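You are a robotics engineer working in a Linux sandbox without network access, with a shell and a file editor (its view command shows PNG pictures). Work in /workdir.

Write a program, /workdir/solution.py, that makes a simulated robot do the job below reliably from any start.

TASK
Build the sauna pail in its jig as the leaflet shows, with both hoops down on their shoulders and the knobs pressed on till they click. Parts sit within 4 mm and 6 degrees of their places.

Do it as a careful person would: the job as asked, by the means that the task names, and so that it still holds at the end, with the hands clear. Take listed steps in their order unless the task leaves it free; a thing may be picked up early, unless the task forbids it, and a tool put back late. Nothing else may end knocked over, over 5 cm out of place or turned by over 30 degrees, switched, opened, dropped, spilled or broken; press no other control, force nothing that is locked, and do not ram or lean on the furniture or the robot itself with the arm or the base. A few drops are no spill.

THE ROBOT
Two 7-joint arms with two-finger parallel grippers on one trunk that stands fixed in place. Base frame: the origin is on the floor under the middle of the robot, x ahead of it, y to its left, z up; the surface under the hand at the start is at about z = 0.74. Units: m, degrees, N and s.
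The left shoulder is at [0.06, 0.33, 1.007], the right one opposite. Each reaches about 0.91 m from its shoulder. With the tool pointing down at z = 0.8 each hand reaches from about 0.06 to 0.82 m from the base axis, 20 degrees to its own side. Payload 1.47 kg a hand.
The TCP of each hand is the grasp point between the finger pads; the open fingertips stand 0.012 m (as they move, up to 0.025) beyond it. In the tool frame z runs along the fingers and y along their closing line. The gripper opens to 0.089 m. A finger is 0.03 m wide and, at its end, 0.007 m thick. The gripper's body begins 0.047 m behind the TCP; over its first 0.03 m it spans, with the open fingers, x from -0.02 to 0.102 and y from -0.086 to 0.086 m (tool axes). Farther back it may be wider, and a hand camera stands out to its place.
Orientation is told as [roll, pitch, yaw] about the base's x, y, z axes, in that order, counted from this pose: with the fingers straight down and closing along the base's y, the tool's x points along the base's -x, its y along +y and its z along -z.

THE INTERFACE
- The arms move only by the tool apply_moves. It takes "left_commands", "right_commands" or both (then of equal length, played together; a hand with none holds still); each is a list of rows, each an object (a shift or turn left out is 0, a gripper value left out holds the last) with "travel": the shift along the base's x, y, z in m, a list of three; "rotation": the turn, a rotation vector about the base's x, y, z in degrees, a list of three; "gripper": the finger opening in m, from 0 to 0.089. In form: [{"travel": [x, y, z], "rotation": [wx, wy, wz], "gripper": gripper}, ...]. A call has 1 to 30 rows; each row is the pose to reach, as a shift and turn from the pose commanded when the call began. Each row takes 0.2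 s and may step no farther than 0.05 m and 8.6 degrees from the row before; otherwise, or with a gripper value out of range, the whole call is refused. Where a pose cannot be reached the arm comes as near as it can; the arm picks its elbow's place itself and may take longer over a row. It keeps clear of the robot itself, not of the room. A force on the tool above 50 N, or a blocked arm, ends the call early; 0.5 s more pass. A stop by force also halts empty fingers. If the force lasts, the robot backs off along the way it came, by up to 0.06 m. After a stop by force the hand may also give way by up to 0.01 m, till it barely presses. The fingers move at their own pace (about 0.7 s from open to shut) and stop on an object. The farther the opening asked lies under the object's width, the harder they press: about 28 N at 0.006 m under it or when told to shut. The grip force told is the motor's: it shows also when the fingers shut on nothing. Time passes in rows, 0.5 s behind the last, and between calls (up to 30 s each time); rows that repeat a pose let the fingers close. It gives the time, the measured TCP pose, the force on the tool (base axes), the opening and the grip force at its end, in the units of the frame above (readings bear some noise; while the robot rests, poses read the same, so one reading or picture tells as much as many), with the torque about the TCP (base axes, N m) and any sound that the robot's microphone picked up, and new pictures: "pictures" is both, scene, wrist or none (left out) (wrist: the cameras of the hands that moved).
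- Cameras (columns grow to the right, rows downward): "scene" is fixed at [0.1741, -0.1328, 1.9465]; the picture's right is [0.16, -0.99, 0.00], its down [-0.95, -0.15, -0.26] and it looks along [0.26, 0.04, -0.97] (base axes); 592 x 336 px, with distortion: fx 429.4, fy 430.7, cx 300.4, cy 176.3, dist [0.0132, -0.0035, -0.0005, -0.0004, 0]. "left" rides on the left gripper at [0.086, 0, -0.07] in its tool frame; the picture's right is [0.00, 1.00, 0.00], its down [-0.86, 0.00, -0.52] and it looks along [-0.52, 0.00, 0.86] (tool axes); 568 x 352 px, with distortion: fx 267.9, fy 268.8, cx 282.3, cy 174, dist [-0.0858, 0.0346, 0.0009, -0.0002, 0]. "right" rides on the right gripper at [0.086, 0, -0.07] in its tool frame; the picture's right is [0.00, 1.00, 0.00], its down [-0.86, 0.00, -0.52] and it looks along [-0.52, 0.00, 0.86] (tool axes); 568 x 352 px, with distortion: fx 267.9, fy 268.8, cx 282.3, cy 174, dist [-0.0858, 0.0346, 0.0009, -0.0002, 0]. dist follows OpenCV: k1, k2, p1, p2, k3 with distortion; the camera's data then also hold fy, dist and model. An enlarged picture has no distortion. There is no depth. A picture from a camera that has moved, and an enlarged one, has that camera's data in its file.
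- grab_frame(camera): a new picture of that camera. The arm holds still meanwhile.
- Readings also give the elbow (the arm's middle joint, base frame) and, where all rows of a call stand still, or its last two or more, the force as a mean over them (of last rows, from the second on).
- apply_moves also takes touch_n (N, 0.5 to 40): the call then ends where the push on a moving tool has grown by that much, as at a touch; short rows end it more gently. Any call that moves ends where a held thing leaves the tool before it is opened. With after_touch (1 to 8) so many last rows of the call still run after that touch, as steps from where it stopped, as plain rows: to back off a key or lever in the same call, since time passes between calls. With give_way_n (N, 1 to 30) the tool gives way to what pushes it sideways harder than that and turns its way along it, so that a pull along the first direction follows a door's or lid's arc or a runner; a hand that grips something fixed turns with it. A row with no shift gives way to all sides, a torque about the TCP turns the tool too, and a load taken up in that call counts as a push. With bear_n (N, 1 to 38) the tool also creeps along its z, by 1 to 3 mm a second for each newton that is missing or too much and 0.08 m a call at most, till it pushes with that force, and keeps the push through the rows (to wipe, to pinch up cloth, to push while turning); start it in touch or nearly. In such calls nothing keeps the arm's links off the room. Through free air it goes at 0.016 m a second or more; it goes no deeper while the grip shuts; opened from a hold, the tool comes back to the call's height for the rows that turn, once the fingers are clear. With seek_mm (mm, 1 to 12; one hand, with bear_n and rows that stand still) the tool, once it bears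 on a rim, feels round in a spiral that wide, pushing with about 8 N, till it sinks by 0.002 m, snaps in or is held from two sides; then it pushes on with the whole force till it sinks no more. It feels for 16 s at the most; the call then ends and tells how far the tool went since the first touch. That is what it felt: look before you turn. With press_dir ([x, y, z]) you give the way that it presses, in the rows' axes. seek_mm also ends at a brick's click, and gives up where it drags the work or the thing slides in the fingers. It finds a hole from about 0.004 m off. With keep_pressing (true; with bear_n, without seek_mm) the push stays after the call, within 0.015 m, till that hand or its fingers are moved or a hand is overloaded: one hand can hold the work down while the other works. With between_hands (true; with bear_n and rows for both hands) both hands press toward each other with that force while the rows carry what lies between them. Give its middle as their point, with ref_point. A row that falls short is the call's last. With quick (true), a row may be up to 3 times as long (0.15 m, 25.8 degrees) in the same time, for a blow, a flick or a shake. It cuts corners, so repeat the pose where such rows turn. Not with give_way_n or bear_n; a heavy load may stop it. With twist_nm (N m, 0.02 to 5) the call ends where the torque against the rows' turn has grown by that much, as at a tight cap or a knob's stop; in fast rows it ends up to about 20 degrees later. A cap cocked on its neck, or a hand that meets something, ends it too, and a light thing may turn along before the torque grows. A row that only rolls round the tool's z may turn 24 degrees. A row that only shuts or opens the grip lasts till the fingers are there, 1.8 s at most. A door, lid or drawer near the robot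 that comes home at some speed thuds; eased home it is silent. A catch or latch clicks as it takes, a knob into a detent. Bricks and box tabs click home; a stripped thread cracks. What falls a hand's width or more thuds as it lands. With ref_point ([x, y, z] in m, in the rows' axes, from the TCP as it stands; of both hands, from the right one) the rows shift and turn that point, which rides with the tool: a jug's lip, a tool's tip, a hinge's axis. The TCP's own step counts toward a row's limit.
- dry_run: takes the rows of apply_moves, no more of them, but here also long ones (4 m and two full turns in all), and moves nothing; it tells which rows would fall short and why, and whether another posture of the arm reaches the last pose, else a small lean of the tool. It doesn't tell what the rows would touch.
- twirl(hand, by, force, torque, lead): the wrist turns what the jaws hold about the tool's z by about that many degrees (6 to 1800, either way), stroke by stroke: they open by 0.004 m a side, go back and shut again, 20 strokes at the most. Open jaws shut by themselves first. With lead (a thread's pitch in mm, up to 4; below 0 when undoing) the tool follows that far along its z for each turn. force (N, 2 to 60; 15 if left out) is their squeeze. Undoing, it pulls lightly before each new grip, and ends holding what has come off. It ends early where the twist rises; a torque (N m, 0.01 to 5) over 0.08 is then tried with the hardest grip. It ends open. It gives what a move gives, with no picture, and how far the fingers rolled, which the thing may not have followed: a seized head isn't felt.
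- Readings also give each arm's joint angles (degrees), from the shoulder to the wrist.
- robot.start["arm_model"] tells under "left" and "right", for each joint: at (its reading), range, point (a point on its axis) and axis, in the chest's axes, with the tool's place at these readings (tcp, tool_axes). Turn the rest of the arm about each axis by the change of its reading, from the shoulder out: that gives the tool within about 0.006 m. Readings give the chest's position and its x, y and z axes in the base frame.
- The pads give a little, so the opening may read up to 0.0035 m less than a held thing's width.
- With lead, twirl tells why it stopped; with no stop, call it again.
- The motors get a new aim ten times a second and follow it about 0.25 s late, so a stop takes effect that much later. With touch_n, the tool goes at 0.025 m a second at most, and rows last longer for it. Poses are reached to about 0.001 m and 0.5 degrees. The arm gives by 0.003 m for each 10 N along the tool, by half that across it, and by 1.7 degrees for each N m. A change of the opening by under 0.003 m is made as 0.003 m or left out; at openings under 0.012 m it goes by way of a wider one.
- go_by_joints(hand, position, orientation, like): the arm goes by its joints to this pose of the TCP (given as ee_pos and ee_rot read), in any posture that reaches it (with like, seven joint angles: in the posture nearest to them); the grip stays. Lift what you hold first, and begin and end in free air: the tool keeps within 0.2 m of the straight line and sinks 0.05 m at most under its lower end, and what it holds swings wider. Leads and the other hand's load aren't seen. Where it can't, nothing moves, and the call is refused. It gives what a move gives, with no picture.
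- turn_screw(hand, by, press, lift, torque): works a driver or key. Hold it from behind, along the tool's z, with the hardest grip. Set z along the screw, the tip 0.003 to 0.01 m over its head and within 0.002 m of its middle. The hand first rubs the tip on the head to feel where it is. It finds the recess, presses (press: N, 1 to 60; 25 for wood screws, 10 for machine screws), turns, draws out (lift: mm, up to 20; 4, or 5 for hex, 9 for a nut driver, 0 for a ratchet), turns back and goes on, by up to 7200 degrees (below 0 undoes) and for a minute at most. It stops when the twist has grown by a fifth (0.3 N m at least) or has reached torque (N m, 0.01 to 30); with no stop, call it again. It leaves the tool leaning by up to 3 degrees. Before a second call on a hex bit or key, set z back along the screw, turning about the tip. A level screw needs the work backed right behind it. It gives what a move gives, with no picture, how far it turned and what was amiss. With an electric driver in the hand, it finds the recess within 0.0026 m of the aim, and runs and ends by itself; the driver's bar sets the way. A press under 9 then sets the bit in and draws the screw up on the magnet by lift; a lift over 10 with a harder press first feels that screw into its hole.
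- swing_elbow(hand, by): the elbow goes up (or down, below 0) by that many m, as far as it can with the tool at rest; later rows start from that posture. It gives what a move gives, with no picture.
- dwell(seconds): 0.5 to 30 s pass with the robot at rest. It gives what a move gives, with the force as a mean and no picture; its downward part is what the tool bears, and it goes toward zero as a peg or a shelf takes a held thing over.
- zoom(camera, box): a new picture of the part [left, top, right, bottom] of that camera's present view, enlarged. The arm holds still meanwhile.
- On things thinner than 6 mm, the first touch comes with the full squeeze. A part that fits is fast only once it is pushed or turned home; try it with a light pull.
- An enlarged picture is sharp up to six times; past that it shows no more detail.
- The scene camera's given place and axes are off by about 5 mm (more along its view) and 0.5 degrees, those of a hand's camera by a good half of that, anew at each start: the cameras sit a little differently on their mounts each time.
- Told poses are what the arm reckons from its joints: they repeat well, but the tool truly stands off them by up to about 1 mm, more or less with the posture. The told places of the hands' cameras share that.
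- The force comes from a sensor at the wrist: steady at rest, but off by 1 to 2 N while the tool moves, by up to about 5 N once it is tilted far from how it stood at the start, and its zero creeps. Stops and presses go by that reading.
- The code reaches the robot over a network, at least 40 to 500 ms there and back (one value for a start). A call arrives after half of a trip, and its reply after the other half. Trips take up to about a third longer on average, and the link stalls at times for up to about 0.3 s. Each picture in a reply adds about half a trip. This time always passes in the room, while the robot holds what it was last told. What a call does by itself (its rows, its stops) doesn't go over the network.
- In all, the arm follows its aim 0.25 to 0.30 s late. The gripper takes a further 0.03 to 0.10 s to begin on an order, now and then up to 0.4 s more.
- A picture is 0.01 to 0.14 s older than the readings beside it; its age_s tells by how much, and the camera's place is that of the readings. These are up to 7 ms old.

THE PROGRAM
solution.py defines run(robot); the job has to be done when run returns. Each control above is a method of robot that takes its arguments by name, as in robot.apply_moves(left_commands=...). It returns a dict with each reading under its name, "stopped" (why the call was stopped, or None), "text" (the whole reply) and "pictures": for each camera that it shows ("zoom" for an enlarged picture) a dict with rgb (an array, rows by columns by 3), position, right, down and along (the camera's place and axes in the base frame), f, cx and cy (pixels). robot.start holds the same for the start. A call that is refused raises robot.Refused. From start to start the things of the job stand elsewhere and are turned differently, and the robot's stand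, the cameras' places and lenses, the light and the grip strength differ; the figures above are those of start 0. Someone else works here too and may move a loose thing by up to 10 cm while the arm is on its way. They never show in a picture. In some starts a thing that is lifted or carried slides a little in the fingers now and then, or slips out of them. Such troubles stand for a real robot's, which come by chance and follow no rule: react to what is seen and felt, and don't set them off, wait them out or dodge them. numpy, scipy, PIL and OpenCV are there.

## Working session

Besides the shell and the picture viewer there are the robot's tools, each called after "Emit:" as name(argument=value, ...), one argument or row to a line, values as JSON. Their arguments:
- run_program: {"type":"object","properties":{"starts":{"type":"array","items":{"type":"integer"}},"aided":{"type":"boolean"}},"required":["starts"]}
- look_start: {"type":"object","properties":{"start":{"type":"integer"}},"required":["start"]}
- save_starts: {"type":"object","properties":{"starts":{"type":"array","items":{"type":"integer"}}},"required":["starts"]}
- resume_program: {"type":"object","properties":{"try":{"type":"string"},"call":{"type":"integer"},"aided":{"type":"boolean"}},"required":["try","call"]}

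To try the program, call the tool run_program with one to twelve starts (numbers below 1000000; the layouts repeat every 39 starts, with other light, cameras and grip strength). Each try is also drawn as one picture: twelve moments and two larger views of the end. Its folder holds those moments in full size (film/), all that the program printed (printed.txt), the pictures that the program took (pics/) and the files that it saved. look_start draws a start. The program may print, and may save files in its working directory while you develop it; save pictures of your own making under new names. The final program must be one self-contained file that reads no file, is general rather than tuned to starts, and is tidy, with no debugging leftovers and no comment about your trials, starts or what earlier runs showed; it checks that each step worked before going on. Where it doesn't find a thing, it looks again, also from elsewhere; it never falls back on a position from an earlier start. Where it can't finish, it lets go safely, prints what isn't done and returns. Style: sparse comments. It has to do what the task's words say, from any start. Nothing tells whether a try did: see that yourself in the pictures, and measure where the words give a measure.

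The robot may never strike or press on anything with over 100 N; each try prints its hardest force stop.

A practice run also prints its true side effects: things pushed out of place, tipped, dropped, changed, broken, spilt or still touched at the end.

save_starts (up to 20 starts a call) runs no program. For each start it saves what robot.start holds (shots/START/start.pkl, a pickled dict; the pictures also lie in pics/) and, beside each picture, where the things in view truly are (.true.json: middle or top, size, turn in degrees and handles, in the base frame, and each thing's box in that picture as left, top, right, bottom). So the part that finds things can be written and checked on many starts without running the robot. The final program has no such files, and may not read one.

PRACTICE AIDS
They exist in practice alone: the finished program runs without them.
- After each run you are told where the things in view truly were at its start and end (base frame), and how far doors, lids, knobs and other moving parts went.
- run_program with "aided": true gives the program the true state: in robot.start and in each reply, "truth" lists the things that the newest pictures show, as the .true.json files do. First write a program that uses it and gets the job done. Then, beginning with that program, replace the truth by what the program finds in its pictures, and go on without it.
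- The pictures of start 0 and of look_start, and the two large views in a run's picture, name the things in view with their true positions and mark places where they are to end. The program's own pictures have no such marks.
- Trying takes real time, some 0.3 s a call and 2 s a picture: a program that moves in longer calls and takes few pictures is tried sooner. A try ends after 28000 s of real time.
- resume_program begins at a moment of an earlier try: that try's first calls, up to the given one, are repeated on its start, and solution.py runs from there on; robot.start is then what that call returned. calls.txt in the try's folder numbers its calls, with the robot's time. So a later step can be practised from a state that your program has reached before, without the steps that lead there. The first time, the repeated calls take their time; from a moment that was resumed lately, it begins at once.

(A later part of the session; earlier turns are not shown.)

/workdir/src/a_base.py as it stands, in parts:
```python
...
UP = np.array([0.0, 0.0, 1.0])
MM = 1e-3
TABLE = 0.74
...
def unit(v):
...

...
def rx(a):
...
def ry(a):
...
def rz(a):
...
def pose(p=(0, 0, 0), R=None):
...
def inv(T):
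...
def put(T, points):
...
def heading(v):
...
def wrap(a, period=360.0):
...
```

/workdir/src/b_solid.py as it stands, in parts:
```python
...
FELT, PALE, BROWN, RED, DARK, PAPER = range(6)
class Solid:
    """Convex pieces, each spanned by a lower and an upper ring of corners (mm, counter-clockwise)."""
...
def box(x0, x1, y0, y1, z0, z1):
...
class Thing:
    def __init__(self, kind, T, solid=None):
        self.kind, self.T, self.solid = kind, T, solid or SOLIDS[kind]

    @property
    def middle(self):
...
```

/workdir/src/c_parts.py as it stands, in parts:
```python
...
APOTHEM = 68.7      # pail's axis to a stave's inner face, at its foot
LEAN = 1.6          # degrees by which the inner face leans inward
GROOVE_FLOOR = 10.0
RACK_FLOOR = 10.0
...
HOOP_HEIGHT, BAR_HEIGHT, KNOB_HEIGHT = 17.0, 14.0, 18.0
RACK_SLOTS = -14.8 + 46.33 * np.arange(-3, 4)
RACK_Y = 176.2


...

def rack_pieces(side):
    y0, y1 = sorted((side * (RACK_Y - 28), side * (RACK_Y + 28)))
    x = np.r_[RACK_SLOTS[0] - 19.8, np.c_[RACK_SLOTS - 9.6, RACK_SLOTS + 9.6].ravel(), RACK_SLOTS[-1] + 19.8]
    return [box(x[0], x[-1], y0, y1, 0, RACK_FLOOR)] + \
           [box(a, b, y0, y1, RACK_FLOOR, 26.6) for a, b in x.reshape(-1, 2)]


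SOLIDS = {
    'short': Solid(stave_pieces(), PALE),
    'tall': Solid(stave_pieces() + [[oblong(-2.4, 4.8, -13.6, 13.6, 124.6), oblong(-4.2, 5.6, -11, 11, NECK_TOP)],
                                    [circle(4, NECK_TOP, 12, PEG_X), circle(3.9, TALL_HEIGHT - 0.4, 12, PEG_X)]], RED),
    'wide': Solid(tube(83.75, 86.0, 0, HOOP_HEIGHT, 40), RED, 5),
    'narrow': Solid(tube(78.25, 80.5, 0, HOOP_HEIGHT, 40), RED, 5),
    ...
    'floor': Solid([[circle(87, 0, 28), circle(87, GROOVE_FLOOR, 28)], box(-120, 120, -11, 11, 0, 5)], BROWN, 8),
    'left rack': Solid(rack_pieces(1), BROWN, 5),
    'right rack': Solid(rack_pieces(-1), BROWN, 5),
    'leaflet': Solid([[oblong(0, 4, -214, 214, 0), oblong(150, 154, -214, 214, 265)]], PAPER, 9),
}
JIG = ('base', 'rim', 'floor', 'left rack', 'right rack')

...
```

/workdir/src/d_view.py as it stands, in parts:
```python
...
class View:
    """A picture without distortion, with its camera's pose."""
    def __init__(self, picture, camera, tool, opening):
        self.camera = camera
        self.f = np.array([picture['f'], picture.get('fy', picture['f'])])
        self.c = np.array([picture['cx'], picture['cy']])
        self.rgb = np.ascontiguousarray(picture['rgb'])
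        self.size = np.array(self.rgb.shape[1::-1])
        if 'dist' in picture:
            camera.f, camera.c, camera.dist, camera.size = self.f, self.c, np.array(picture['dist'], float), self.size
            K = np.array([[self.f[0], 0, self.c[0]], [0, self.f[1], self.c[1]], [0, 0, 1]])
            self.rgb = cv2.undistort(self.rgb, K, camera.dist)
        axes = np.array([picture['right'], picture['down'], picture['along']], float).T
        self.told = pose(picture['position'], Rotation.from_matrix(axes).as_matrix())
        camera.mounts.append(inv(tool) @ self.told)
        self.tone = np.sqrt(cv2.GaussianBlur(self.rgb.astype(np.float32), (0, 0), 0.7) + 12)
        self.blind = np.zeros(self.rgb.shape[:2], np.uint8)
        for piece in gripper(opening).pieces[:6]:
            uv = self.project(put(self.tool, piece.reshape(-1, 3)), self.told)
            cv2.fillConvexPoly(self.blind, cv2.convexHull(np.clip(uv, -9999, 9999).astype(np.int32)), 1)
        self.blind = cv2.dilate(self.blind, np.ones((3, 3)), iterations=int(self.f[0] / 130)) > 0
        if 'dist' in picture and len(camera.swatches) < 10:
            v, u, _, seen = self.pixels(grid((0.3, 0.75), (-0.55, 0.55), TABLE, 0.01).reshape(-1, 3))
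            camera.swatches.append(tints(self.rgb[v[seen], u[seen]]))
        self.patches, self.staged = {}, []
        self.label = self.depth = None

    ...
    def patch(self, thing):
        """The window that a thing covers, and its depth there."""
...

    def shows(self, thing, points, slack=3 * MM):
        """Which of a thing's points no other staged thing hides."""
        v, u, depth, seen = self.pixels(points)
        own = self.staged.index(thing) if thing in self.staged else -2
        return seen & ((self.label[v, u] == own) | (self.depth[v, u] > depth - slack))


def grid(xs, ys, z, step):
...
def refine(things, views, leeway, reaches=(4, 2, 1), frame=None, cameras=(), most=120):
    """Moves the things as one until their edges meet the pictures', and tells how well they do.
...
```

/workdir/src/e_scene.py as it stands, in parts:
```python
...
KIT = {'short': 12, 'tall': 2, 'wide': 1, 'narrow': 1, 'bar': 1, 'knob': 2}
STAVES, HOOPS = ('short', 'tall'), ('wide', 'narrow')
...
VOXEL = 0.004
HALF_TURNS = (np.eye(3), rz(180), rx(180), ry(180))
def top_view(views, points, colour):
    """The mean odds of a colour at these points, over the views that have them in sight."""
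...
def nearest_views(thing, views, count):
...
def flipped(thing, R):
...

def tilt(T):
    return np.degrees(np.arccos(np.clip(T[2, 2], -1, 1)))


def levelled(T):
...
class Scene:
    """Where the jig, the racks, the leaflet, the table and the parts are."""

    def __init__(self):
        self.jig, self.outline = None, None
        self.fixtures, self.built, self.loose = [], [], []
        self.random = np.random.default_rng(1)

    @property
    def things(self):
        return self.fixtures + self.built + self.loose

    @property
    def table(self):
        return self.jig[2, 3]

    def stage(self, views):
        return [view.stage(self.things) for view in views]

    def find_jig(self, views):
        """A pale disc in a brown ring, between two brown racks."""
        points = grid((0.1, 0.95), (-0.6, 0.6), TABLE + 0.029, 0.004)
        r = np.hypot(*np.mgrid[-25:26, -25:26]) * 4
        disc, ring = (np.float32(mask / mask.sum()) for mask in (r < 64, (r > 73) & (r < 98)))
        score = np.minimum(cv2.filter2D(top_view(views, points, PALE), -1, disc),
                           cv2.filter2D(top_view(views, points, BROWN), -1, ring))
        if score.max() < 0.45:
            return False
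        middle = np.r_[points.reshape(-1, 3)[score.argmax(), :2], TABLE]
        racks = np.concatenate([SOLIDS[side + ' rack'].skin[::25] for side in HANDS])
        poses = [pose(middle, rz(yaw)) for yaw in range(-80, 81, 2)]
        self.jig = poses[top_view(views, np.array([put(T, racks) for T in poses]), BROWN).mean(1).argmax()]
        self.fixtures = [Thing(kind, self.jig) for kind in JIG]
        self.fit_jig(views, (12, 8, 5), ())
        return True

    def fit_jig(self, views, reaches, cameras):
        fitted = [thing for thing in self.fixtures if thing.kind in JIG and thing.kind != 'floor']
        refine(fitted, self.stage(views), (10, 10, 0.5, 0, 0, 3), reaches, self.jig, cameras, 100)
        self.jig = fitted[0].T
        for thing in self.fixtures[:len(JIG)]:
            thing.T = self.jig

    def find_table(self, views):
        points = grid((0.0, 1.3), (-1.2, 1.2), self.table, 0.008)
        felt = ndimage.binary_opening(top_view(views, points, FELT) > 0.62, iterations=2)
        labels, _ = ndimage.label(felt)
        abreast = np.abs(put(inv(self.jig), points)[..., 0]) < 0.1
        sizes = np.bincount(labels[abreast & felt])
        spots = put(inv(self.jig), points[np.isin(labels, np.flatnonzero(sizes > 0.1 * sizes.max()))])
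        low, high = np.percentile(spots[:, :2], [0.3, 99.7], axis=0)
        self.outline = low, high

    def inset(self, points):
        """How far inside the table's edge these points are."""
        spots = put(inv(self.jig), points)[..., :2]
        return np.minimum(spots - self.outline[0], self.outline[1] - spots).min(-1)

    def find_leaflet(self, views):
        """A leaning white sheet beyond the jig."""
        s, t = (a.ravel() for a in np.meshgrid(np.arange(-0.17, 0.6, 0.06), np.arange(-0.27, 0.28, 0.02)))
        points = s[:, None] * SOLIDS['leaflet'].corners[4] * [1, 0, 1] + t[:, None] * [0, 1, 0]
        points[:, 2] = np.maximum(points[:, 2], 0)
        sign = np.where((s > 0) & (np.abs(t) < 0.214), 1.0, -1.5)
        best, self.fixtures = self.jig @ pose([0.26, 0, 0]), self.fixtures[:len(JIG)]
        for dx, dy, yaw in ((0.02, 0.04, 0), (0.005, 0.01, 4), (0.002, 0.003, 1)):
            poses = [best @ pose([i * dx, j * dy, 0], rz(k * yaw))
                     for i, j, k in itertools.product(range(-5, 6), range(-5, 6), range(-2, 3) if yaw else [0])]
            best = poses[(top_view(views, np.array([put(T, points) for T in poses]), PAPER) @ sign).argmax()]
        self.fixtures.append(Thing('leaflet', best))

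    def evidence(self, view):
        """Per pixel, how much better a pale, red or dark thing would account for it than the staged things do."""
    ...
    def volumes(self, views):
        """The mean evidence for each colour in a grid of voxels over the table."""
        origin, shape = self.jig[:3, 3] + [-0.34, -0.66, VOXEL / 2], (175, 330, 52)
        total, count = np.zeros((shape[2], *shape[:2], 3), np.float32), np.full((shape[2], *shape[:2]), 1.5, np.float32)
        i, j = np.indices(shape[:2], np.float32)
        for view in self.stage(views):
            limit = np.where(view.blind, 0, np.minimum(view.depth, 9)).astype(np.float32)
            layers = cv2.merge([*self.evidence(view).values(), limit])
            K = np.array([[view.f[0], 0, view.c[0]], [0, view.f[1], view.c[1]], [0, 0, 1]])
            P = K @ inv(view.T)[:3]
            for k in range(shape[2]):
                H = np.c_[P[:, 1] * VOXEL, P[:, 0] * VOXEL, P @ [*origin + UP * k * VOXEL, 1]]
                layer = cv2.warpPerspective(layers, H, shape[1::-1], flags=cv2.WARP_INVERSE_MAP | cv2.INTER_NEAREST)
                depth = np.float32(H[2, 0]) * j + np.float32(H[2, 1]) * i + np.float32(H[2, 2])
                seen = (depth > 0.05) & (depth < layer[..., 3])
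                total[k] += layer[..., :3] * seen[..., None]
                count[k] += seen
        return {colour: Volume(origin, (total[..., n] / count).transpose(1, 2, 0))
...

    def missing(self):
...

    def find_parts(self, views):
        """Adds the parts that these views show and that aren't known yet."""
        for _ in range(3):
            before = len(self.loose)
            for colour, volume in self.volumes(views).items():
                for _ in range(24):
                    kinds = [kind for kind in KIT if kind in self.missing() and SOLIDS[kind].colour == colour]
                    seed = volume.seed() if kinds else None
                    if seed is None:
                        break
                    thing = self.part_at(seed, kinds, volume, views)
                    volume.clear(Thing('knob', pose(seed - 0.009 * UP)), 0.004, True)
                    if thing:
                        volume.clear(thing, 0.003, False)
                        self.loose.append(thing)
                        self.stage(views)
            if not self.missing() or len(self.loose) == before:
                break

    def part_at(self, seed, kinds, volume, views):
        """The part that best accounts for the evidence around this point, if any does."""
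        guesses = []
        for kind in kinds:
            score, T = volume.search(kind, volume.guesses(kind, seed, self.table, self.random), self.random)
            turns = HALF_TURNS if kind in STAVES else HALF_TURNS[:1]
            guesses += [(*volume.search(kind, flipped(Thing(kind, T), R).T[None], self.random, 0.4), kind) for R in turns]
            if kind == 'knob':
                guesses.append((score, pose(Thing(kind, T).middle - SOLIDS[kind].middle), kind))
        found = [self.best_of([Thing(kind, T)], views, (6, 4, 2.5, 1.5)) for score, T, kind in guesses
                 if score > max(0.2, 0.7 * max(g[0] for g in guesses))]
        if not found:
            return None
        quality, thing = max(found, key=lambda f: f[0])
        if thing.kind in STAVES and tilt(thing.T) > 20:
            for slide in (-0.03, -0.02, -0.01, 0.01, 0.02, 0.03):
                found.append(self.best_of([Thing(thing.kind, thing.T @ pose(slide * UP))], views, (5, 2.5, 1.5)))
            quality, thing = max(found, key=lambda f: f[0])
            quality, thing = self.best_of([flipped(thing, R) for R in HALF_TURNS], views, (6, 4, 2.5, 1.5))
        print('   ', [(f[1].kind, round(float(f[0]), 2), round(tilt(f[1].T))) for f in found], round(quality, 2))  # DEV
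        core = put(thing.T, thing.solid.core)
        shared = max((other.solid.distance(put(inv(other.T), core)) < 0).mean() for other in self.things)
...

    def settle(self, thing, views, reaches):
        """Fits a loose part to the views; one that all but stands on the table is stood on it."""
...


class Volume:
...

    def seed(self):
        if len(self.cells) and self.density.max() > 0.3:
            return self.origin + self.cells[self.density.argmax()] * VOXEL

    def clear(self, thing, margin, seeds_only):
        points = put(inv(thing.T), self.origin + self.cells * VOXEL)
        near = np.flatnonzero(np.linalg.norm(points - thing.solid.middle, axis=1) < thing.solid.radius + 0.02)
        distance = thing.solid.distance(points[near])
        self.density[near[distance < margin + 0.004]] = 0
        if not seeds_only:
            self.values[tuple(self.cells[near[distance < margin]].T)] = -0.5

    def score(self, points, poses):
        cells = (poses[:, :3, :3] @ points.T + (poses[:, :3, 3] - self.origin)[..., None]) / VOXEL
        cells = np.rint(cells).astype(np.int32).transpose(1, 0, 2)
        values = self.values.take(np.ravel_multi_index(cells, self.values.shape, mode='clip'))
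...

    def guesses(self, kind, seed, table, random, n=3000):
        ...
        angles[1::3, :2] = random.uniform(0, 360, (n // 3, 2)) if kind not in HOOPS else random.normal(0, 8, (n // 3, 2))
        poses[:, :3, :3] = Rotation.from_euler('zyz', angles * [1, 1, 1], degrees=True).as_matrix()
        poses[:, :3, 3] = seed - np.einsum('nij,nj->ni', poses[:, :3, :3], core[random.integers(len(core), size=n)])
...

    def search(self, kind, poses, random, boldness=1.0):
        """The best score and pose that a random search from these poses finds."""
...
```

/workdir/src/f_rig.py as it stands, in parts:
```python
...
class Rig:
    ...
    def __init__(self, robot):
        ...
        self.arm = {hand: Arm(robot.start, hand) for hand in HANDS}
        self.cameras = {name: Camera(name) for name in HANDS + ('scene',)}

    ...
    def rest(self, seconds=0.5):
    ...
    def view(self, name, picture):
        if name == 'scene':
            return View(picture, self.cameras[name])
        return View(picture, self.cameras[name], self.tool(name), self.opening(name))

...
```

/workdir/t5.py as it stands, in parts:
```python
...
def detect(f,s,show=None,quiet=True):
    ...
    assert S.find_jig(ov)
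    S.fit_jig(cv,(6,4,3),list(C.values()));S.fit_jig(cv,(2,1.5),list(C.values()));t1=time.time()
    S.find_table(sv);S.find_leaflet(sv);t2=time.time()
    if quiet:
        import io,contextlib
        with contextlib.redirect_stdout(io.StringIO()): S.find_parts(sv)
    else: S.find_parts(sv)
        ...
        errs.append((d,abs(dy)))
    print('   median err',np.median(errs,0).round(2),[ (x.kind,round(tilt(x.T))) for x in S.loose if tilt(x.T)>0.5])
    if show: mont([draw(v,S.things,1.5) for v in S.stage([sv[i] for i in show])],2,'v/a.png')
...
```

View /workdir/v/a.png

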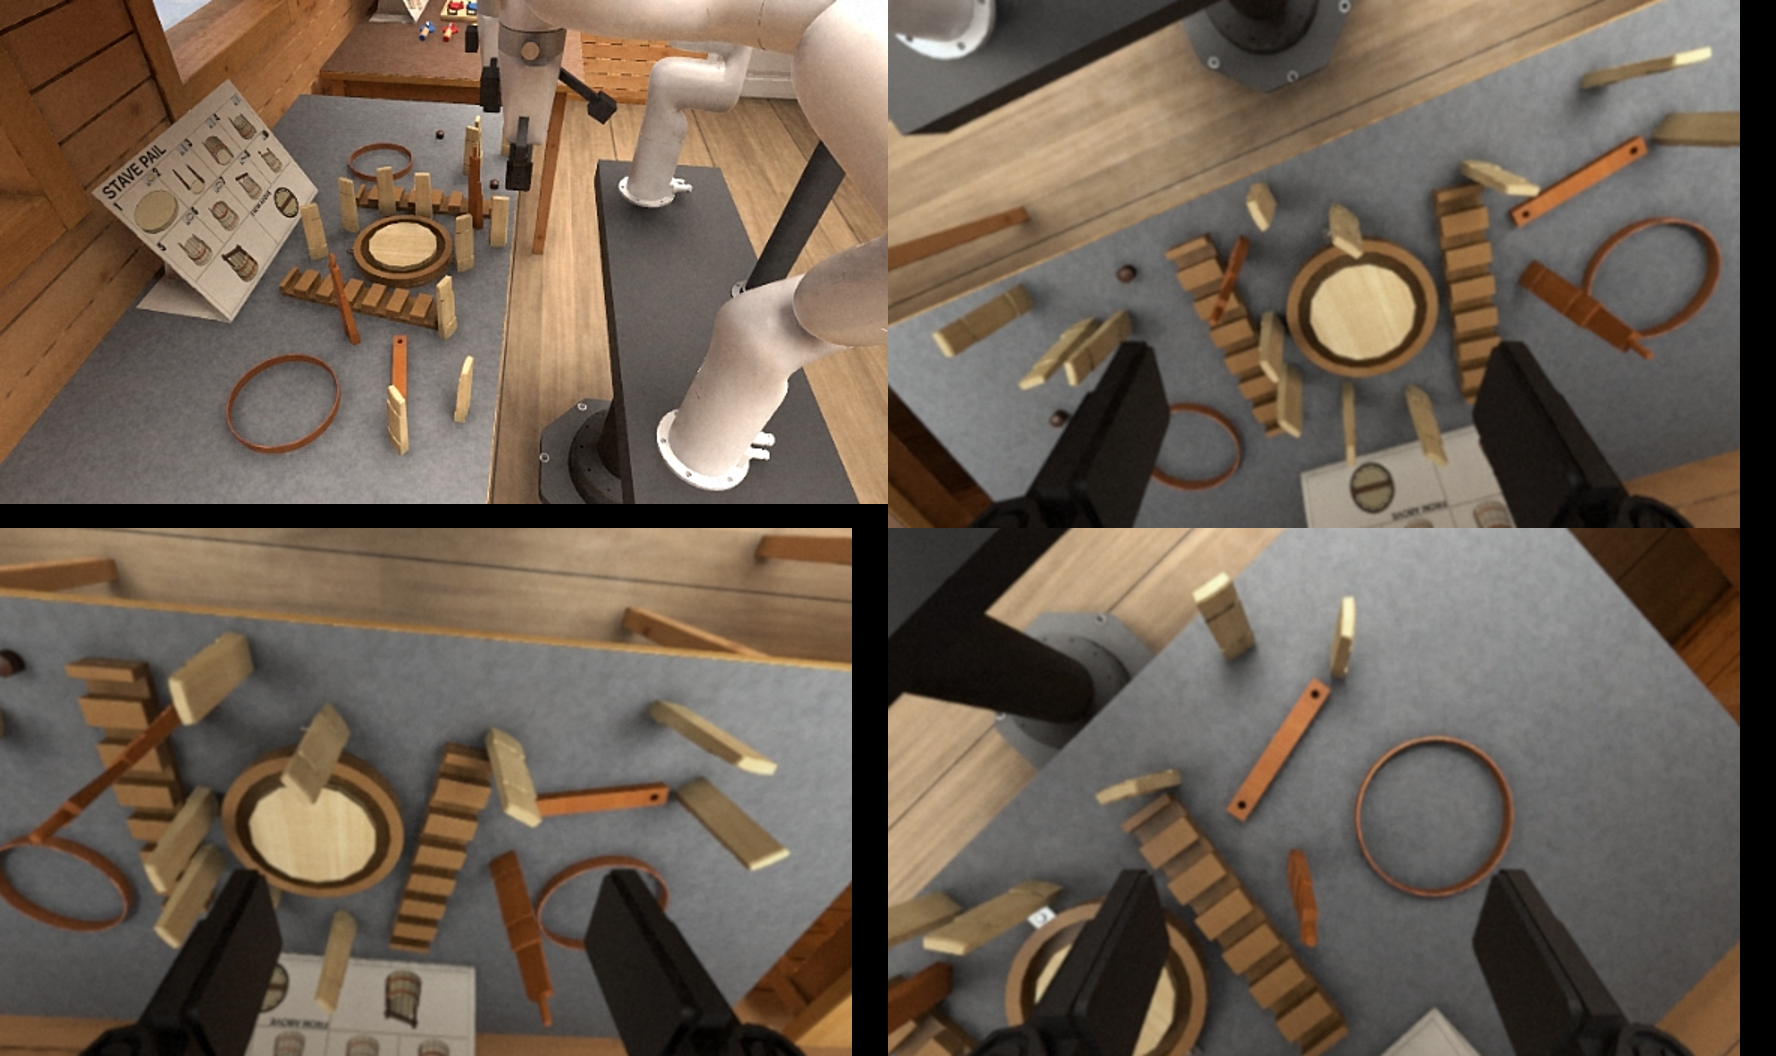

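```bash
cd /workdir; python - <<'E'
s=open('src/c_parts.py').read()
a=s.index("def rack_pieces(side):");b=s.index("SOLIDS = {")
s=s[:a]+'''def rack_pieces():
    x = np.r_[RACK_SLOTS[0] - 19.8, np.c_[RACK_SLOTS - 9.6, RACK_SLOTS + 9.6].ravel(), RACK_SLOTS[-1] + 19.8]
    return [box(x[0], x[-1], -28, 28, 0, RACK_FLOOR)] + [box(a, b, -28, 28, RACK_FLOOR, 26.6) for a, b in x.reshape(-1, 2)]


'''+s[b:]
s=s.replace("RACK_SLOTS = -14.8 + 46.33 * np.arange(-3, 4)\nRACK_Y = 176.2\n","RACK_SLOTS = 46.33 * np.arange(-3, 4)\n")
s=s.replace("""    'left rack': Solid(rack_pieces(1), BROWN, 5),
    'right rack': Solid(rack_pieces(-1), BROWN, 5),
""","""    'rack': Solid(rack_pieces(), BROWN, 5),
""")
s=s.replace("JIG = ('base', 'rim', 'floor', 'left rack', 'right rack')","JIG = ('base', 'rim', 'floor')")
open('src/c_parts.py','w').write(s)

s=open('src/e_scene.py').read()
a=s.index("    def find_jig(self");b=s.index("    def find_table(")
s=s[:a]+'''    def find_jig(self, views):
        """A pale disc in a brown ring."""
        points = grid((0.1, 0.95), (-0.6, 0.6), TABLE + 0.029, 0.004)
        r = np.hypot(*np.mgrid[-25:26, -25:26]) * 4
        disc, ring = (np.float32(mask / mask.sum()) for mask in (r < 64, (r > 73) & (r < 98)))
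        score = np.minimum(cv2.filter2D(top_view(views, points, PALE), -1, disc),
                           cv2.filter2D(top_view(views, points, BROWN), -1, ring))
        if score.max() < 0.45:
            return False
        self.fixtures = [Thing(kind, pose([*points.reshape(-1, 3)[score.argmax(), :2], TABLE])) for kind in JIG]
        self.fit_jig(views, (12, 8, 5), (), 0)
        return True

    def fit_jig(self, views, reaches, cameras, yaw=3):
        fitted = [thing for thing in self.fixtures if thing.kind in ('base', 'rim', 'rack')]
        quality = refine(fitted, self.stage(views), (10, 10, 0.5, 0, 0, yaw), reaches, self.jig, cameras, 100)
        self.fixtures[2].T = self.jig
        return quality

    def find_racks(self, views):
        """Long brown blocks near the jig."""
        step, self.fixtures = 0.004, [thing for thing in self.fixtures if thing.kind != 'rack']
        x, y = self.jig[:2, 3]
        points = grid((x - 0.36, x + 0.36), (y - 0.5, y + 0.5), self.table + 0.02, step)
        brown = (top_view(views, points, BROWN) - top_view(views, points, FELT))
        brown *= np.linalg.norm(points[..., :2] - (x, y), axis=-1) > 0.108
        cells = np.stack(np.mgrid[-42:43, -42:43], -1) * step
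        yaws = np.arange(-90, 90, 2.0)
        masks = [(np.abs(cells @ rz(yaw)[:2, :2]) < SOLIDS['rack'].corners.max(0)[:2]).all(-1) for yaw in yaws]
        scores = np.array([cv2.filter2D(brown, -1, np.float32(mask / mask.sum()), borderType=0) for mask in masks])
        scores *= np.minimum(1, self.inset(points) / 0.03).clip(0)
        for _ in range(2):
            k, i, j = np.unravel_index(scores.argmax(), scores.shape)
            T = pose([*points[i, j, :2], self.table], rz(yaws[k]))
            if scores[k, i, j] > 0.25:
                racks = [Thing('rack', T @ pose([slide, 0, 0])) for slide in (0, -0.008, 0.008)]
                fits = [refine([rack], self.stage(views), (6, 6, 0, 0, 0, 3), (6, 3, 2)) for rack in racks]
                self.fixtures.append(racks[np.argmax(fits)])
            scores[:, (np.abs(put(inv(T), points)[..., :2]) < (0.3, 0.06)).all(-1)] = 0

    def find_heading(self, views):
        """The base's corners give the jig's heading up to a stave's width; the racks along it tell which one holds."""
        base = self.fixtures[0]
        rough = [heading(thing.T[:, 0]) for thing in self.fixtures if thing.kind == 'rack'] or [0.0]
        turned = [Thing('base', pose(base.T[:3, 3], rz(np.mean(rough) + yaw))) for yaw in np.arange(-12, 13, 4.0)]
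        fits = [refine([thing], self.stage(views), (0.5, 0.5, 0, 0, 0, 3), (2, 1.5), thing.T) for thing in turned]
        yaw = np.mean(rough) + wrap(heading(turned[np.argmax(fits)].T[:, 0]) - np.mean(rough), PITCH)
        self.fixtures[:3] = [Thing(kind, pose(base.T[:3, 3], rz(yaw))) for kind in JIG]

'''+s[b:]
s=s.replace("        self.jig, self.outline = None, None\n","        self.outline = None\n")
s=s.replace('''    @property
    def table(self):''','''    @property
    def jig(self):
        return self.fixtures[0].T

    @property
    def table(self):''')
s=s.replace("best, self.fixtures = self.jig @ pose([0.26, 0, 0]), self.fixtures[:len(JIG)]","best = self.jig @ pose([0.26, 0, 0])")
a=s.index("    def find_parts(self");b=s.index("    def settle(")
s=s[:a]+'''    def find_parts(self, views):
        """Adds the parts that these views show and that aren't known yet, then reconsiders the doubtful ones."""
        known, tried = list(self.loose), []
        for _ in range(3):
            before = len(self.loose)
            for colour, volume in self.volumes(views).items():
                failures = 0
                while failures < 2 + 3 * any(SOLIDS[kind].colour == colour for kind in self.missing()):
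                    seed = volume.seed()
                    if seed is None:
                        break
                    if any(colour == c and np.linalg.norm(seed - p) < 0.01 for c, p in tried):
                        continue
                    thing = self.part_at(seed, [k for k in KIT if SOLIDS[k].colour == colour], volume, views)
                    if thing:
                        volume.clear(thing)
                        self.loose.append(thing)
                        self.stage(views)
                    else:
                        failures += 1
                        tried.append((colour, seed))
            for thing in self.loose[before:]:
                if tilt(thing.T) > 1 or thing.quality < 0.3:
                    self.reconsider(thing, views)
            if len(self.loose) == before:
                break
        for kind, count in KIT.items():
            rivals = sorted((t for t in self.loose if t.kind == kind), key=lambda t: -(t in known) - t.quality * t.cover)
            for thing in rivals[count - sum(t.kind == kind for t in self.built):]:
                print('surplus', thing.kind, thing.middle.round(3), round(tilt(thing.T)), thing.quality, thing.cover)  # DEV
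                self.loose.remove(thing)

    def part_at(self, seed, kinds, volume, views):
        """The part that best accounts for the evidence around this point, if any does."""
        found = [(*volume.search(kind, volume.guesses(kind, seed, self.table, self.random), self.random), kind)
                 for kind in kinds]
        guesses = []
        for score, T, kind in found:
            if score > max(0.2, 0.7 * max(f[0] for f in found)):
                guesses += [Thing(kind, volume.search(kind, flipped(Thing(kind, T), R).T[None], self.random, 0.4)[1])
                            for R in HALF_TURNS[:4 if kind in STAVES else 1]]
                guesses += self.rest_poses(Thing(kind, T))
        thing = guesses and self.best_of(guesses, views)
        if thing:
            print('   ', seed.round(3), thing.kind, round(tilt(thing.T)), round(thing.quality, 2), round(thing.cover, 2))  # DEV
            core = put(thing.T, thing.solid.core)
            shared = max((other.solid.distance(put(inv(other.T), core)) < 0).mean() for other in self.things)
            if thing.quality > 0.18 and thing.cover > 0.3 and shared < 0.15:
                return thing

    def rest_poses(self, thing):
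        """The ways that a part near this pose could stand or lie."""
        axis, middle = thing.T[:3, 0 if thing.kind == 'bar' else 2], thing.middle
        if thing.kind == 'bar':
            turns = [frame_about(axis) @ ry(-90) @ rx(roll) for roll in (90, 180)]
        elif thing.kind in STAVES and abs(axis[2]) < 0.9:
            turns = [frame_about(way * axis) @ rz(roll) for way in (1, -1) for roll in (0, 180)]
        else:
            upright = [levelled(flipped(thing, R).T)[:3, :3] for R in HALF_TURNS[2 * (axis[2] < 0):][:2]]
            return [Thing(thing.kind, pose([*(middle - R @ thing.solid.middle)[:2], self.table], R))
                    for R in upright[:1 + (thing.kind in STAVES)]]
        return [Thing(thing.kind, pose(middle - R @ thing.solid.middle, R)) for R in turns]

    def reconsider(self, thing, views):
        """Tries the other ways that a part could lie, given all the rest."""
        self.loose.remove(thing)
        near = self.stage(nearest_views(thing, views, 8))
        for view in near:
            view.gains = self.evidence(view)
        best = self.best_of([Thing(thing.kind, thing.T)] + self.rest_poses(thing), near)
        if thing.kind in STAVES and tilt(best.T) > 20:
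            slides = [Thing(best.kind, best.T @ pose(slide * UP)) for slide in (0, -0.025, -0.012, 0.012, 0.025)]
            best = self.best_of(slides, near)
            best = self.best_of([flipped(best, R) for R in HALF_TURNS + (rz(90), rz(-90))], near)
        thing.T, thing.quality, thing.cover = best.T, best.quality, best.cover
        self.loose.append(thing)
        self.stage(views)

    def best_of(self, guesses, views, reaches=(6, 4, 2.5, 1.5)):
        near = nearest_views(guesses[0], views, 8)
        worth = []
        for thing in guesses:
            thing.quality = self.settle(thing, near, reaches)
            gain, area = np.sum([view.gain(thing) for view in near] + [(0, 1e-9)], 0)
            sunk = self.table - put(thing.T, thing.solid.corners)[:, 2].min()
            thing.cover = gain / area
            worth.append(thing.quality * max(gain, 0) * (1 - 0.3 * (sunk > 0.004)))
        return guesses[np.argmax(worth)]

'''+s[b:]
s=s.replace('''def tilt(T):''','''def frame_about(axis):
    """A rotation whose z is this axis and whose x points as far up as it can."""
    y = unit(np.cross(axis, UP) + [1e-6, 0, 0])
    return np.array([np.cross(y, axis), y, axis]).T


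def tilt(T):''')
s=s.replace("""            layers = cv2.merge([*self.evidence(view).values(), limit])""","""            view.gains = self.evidence(view)
            layers = cv2.merge([*view.gains.values(), limit])""")
a=s.index("    def seed(self)");b=s.index("    def score(self")
s=s[:a]+'''    def seed(self):
        """The densest spot that hasn't been handed out yet."""
        if len(self.cells) and self.density.max() > 0.3:
            cell = self.cells[self.density.argmax()]
            self.density[np.abs(self.cells - cell).max(1) < 5] = 0
            return self.origin + cell * VOXEL

    def clear(self, thing):
        points = put(inv(thing.T), self.origin + self.cells * VOXEL)
        near = np.flatnonzero(np.linalg.norm(points - thing.solid.middle, axis=1) < thing.solid.radius + 0.02)
        distance = thing.solid.distance(points[near])
        self.density[near[distance < 0.008]] = 0
        self.values[tuple(self.cells[near[distance < 0.003]].T)] = -0.5

'''+s[b:]
s=s.replace("angles * [1, 1, 1]","angles")
open('src/e_scene.py','w').write(s)

s=open('src/b_solid.py').read()
s=s.replace("""        self.kind, self.T, self.solid = kind, T, solid or SOLIDS[kind]
""","""        self.kind, self.T, self.solid = kind, T, solid or SOLIDS[kind]
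        self.quality = self.cover = 0.0
""")
open('src/b_solid.py','w').write(s)
s=open('src/c_parts.py').read()
s=s.replace("LEAN = 1.6 ","PITCH = 360 / 14\nLEAN = 1.6 ")
open('src/c_parts.py','w').write(s)
s=open('src/d_view.py').read()
s=s.replace("self.label = self.depth = None","self.label = self.depth = self.gains = None")
s=s.replace('''    def shows(self, thing''','''    def gain(self, thing):
        """The evidence for a thing that isn't staged, summed over the area that it would show; and that area."""
        where, depth = self.patch(thing)
        seen = (depth < self.depth[where]) & ~self.blind[where]
        alike = np.array([other.solid.colour == thing.solid.colour for other in self.staged] + [False])
        gains, behind = self.gains[thing.solid.colour][where][seen], alike[self.label[where][seen]]
        area = (depth[seen] / self.f[0]) ** 2
        return np.where(behind, np.minimum(gains, 0), gains) @ area, area[~behind].sum()

    def shows(self, thing''')
open('src/d_view.py','w').write(s)
s=open('src/f_rig.py').read()
s=s.replace("HANDS + ('scene',)","HANDS").replace("""        if name == 'scene':
            return View(picture, self.cameras[name])
""","")
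open('src/f_rig.py','w').write(s)
s=open('t5.py').read()
s=s.replace("""    S.fit_jig(cv,(6,4,3),list(C.values()));S.fit_jig(cv,(2,1.5),list(C.values()));t1=time.time()
    S.find_table(sv);S.find_leaflet(sv);t2=time.time()
""","""    cams=list(C.values());jv=[v for v in V if v.tag=='jig']
    S.fit_jig(jv,(6,4,3),cams,0);S.find_table(sv);S.find_racks(sv);S.find_heading(jv)
    S.fit_jig(cv,(3,2,1.5),cams)
    for r in S.fixtures[3:]: refine([r],S.stage(sv),(3,3,0,0,0,2),(2,1.5))
    S.fit_jig(cv,(1.5,1),cams);t1=time.time()
    S.find_leaflet(sv);t2=time.time()
    print('yaw',round(heading(S.jig[:,0]),2),[(((inv(S.jig)@r.T)[:2,3]/MM).round(1).tolist(),round(float(heading(r.T[:,0])),1)) for r in S.fixtures[3:-1]])
""")
s=s.replace("[ (x.kind,round(tilt(x.T))) for x in S.loose if tilt(x.T)>0.5]","[ (x.kind,round(tilt(x.T))) for x in S.loose if tilt(x.T)>0.5],'min q',np.sort([x.quality for x in S.loose])[:3].round(2),'cover',np.sort([x.cover for x in S.loose])[:3].round(2)")
s=s.replace("""contextlib.redirect_stdout(io.StringIO()): S.find_parts(sv)""","""contextlib.redirect_stdout(io.StringIO()) as o: S.find_parts(sv)
        for l in o.getvalue().splitlines():
            if 'surplus' in l: print('  ',l)""")
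open('t5.py','w').write(s)
E
cat > both.sh <<'E'
(OMP_NUM_THREADS=1 python t5.py 12 32 16 5 1 > /tmp/o1 2>&1 &  OMP_NUM_THREADS=1 python t5.py 13 27 4 25 33 > /tmp/o2 2>&1; wait; cat /tmp/o1 /tmp/o2)
E
sh both.sh
```

```text
yaw -0.16 [([-15.4, 175.4], 0.0), ([-14.5, -175.5], 0.0)]
   surplus short [ 0.8   -0.204  0.803] 0 0.3043606203513497 1.172687612473757
12 t [ 4.3  0.6 20.2] jig [ 430.3 -129.8  740.7] leaf [239.  65.] -4 edge 0.214 missing []
   median err [1.16 0.32] [('short', 88), ('short', 78), ('knob', 87)] min q [0.25 0.31 0.38] cover [0.5  0.75 2.11]
yaw 0.25 [([-35.7, 156.1], 5.2), ([-15.7, -174.9], -0.2)]
32 t [ 4.1  0.7 23.5] jig [ 430.5 -130.3  739.2] leaf [227.  17.] 4 edge 0.215 missing ['short']
   BAD short [0.227, 0.177, 0.802] 178.0 0 d 268.2 dyaw -80 tilt 0.0
   BAD wide [0.491, 0.302, 0.748] 32.0 0 d 3.4 dyaw 0 tilt 0.0
   median err [1.07 0.66] [('short', 87), ('short', 79)] min q [0.25 0.33 0.43] cover [0.72 1.23 1.45]
yaw 0.04 [([-14.7, 175.5], 0.1), ([-15.2, -175.1], -0.1)]
16 t [ 4.5  0.6 27.4] jig [580.5  19.9 741.2] leaf [208. 103.] 0 edge 0.213 missing []
   BAD short [0.367, 0.112, 0.749] -75.0 88 d 31.3 dyaw 0 tilt 85.1
   median err [1.61 0.06] [('short', 88), ('short', 85), ('tall', 94), ('short', 88), ('short', 88)] min q [0.25 0.33 0.37] cover [0.67 1.15 1.59]
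yaw 0.1 [([-14.8, 175.0], 0.1), ([-15.0, -175.7], 0.1)]
5 t [ 4.2  0.6 20.4] jig [430.6 -79.9 741.9] leaf [238.  80.] -7 edge 0.207 missing []
   median err [2.5  0.59] [('short', 88), ('bar', 3), ('knob', 25)] min q [0.22 0.29 0.29] cover [0.36 1.34 1.74]
yaw 0.28 [([-15.1, -175.2], 0.2), ([-14.3, 175.8], 0.4)]
1 t [ 4.9  0.7 21.6] jig [ 478.6 -129.4  740.3] leaf [223. -13.] 0 edge 0.215 missing []
   median err [1.72 0.22] [('short', 89), ('tall', 82)] min q [0.32 0.37 0.42] cover [0.94 1.25 1.36]
yaw -0.07 [([-14.7, -175.1], -0.1), ([-15.0, 174.7], -0.0)]
13 t [ 5.   0.8 14.3] jig [579.8 -80.4 742. ] leaf [250. -40.] 3 edge 0.212 missing []
   median err [2.41 0.53] [('short', 81)] min q [0.35 0.38 0.44] cover [1.49 1.52 1.59]
yaw -0.29 [([-15.5, 175.4], -0.1), ([-14.2, -175.2], -0.2)]
27 t [ 4.5  0.6 25.6] jig [ 530.1 -180.5  741.4] leaf [ 235. -197.] 4 edge 0.218 missing []
   BAD short [0.742, -0.34, 0.783] -170.0 52 d 10.4 dyaw 0 tilt 61.0
   median err [1.97 0.2 ] [('tall', 73), ('bar', 5), ('short', 61)] min q [0.22 0.31 0.35] cover [0.49 0.98 0.98]
yaw -0.12 [([45.9, 142.9], -8.3), ([-14.9, -175.1], -0.2)]
4 t [ 4.6  0.6 16.9] jig [580.5 -30.5 741. ] leaf [263.  14.] -2 edge 0.212 missing []
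   median err [1.72 0.47] [] min q [0.29 0.36 0.36] cover [0.97 1.11 1.53]
yaw -0.07 [([-42.7, -150.1], 0.8), ([-15.0, 175.1], -0.0)]
25 t [ 4.5  0.7 20.4] jig [ 479.5 -130.5  739.9] leaf [237.  24.] -8 edge 0.216 missing []
   median err [1.   0.24] [('tall', 83)] min q [0.28 0.3  0.44] cover [1.37 1.55 1.58]
yaw -0.14 [([-9.9, 171.5], 1.5), ([-14.2, -175.0], -0.0)]
33 t [ 4.1  0.7 16.5] jig [429.8 -79.6 740.6] leaf [ 240. -130.] 1 edge 0.214 missing []
   median err [1.19 0.38] [('short', 88), ('tall', 90)] min q [0.27 0.31 0.32] cover [1.18 1.32 1.63]
```

```bash
cd /workdir; python t5.py 32 | tail -32; python t6.py 32:0.227,0.177,0.802:wide 27:0.742,-0.34,0.783 12:knob >/dev/null
```

```text
    [0.33  0.214 0.761] bar 9 0.33 -2.27
    [ 0.33  -0.226  0.741] knob 0 0.53 1.45
    [0.27  0.186 0.741] knob 0 0.07 1.42
    [0.342 0.158 0.741] knob 0 0.04 1.64
    [ 0.298 -0.35   0.773] knob 12 0.04 1.74
    [0.342 0.138 0.741] knob 0 0.04 1.77
    [0.334 0.102 0.753] knob 0 0.05 1.93
    [ 0.254 -0.43   0.765] short 0 0.43 1.88
    [0.226 0.166 0.741] short 0 0.42 -0.22
    [0.23  0.186 0.741] short 0 0.42 -0.22
    [0.23  0.162 0.761] short 0 0.42 -0.22
    [ 0.254 -0.446  0.797] short 4 0.13 -4.81
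    [ 0.27  -0.418  0.785] short 5 0.12 -4.66
    [ 0.518 -0.43   0.749] narrow 0 0.33 2.67
    [0.506 0.218 0.745] wide 0 0.25 2.64
    [0.55  0.35  0.753] narrow 4 0.21 -0.79
    [ 0.334 -0.606  0.741] knob 0 0.44 0.72
    [0.51  0.218 0.741] knob 10 0.03 -0.82
    [0.542 0.234 0.745] knob 127 0.03 -1.52
    [0.234 0.182 0.861] short 0 0.42 -0.22
    [0.202 0.106 0.933] short 6 0.12 -3.86
    [0.23  0.19  0.761] short 0 0.42 -0.22
    [0.234 0.162 0.853] short 0 0.42 -0.22
    [ 0.786 -0.23   0.741] short 86 0.03 -2.27
    [0.51  0.218 0.741] wide 0 0.25 0.88
    [ 0.418 -0.51   0.741] narrow 0 0.32 0.2
    [ 0.782 -0.23   0.741] knob 0 0.03 1.18
    [ 0.77  -0.258  0.769] knob 0 0.03 1.18
32 t [ 4.8  0.7 22.7] jig [ 430.5 -130.3  739.2] leaf [227.  17.] 4 edge 0.215 missing ['short']
   BAD short [0.227, 0.177, 0.802] 178.0 0 d 268.2 dyaw -80 tilt 0.0
   BAD wide [0.491, 0.302, 0.748] 32.0 0 d 3.4 dyaw 0 tilt 0.0
   median err [1.07 0.66] [('short', 87), ('short', 79)] min q [0.25 0.33 0.43] cover [0.72 1.23 1.45]
```

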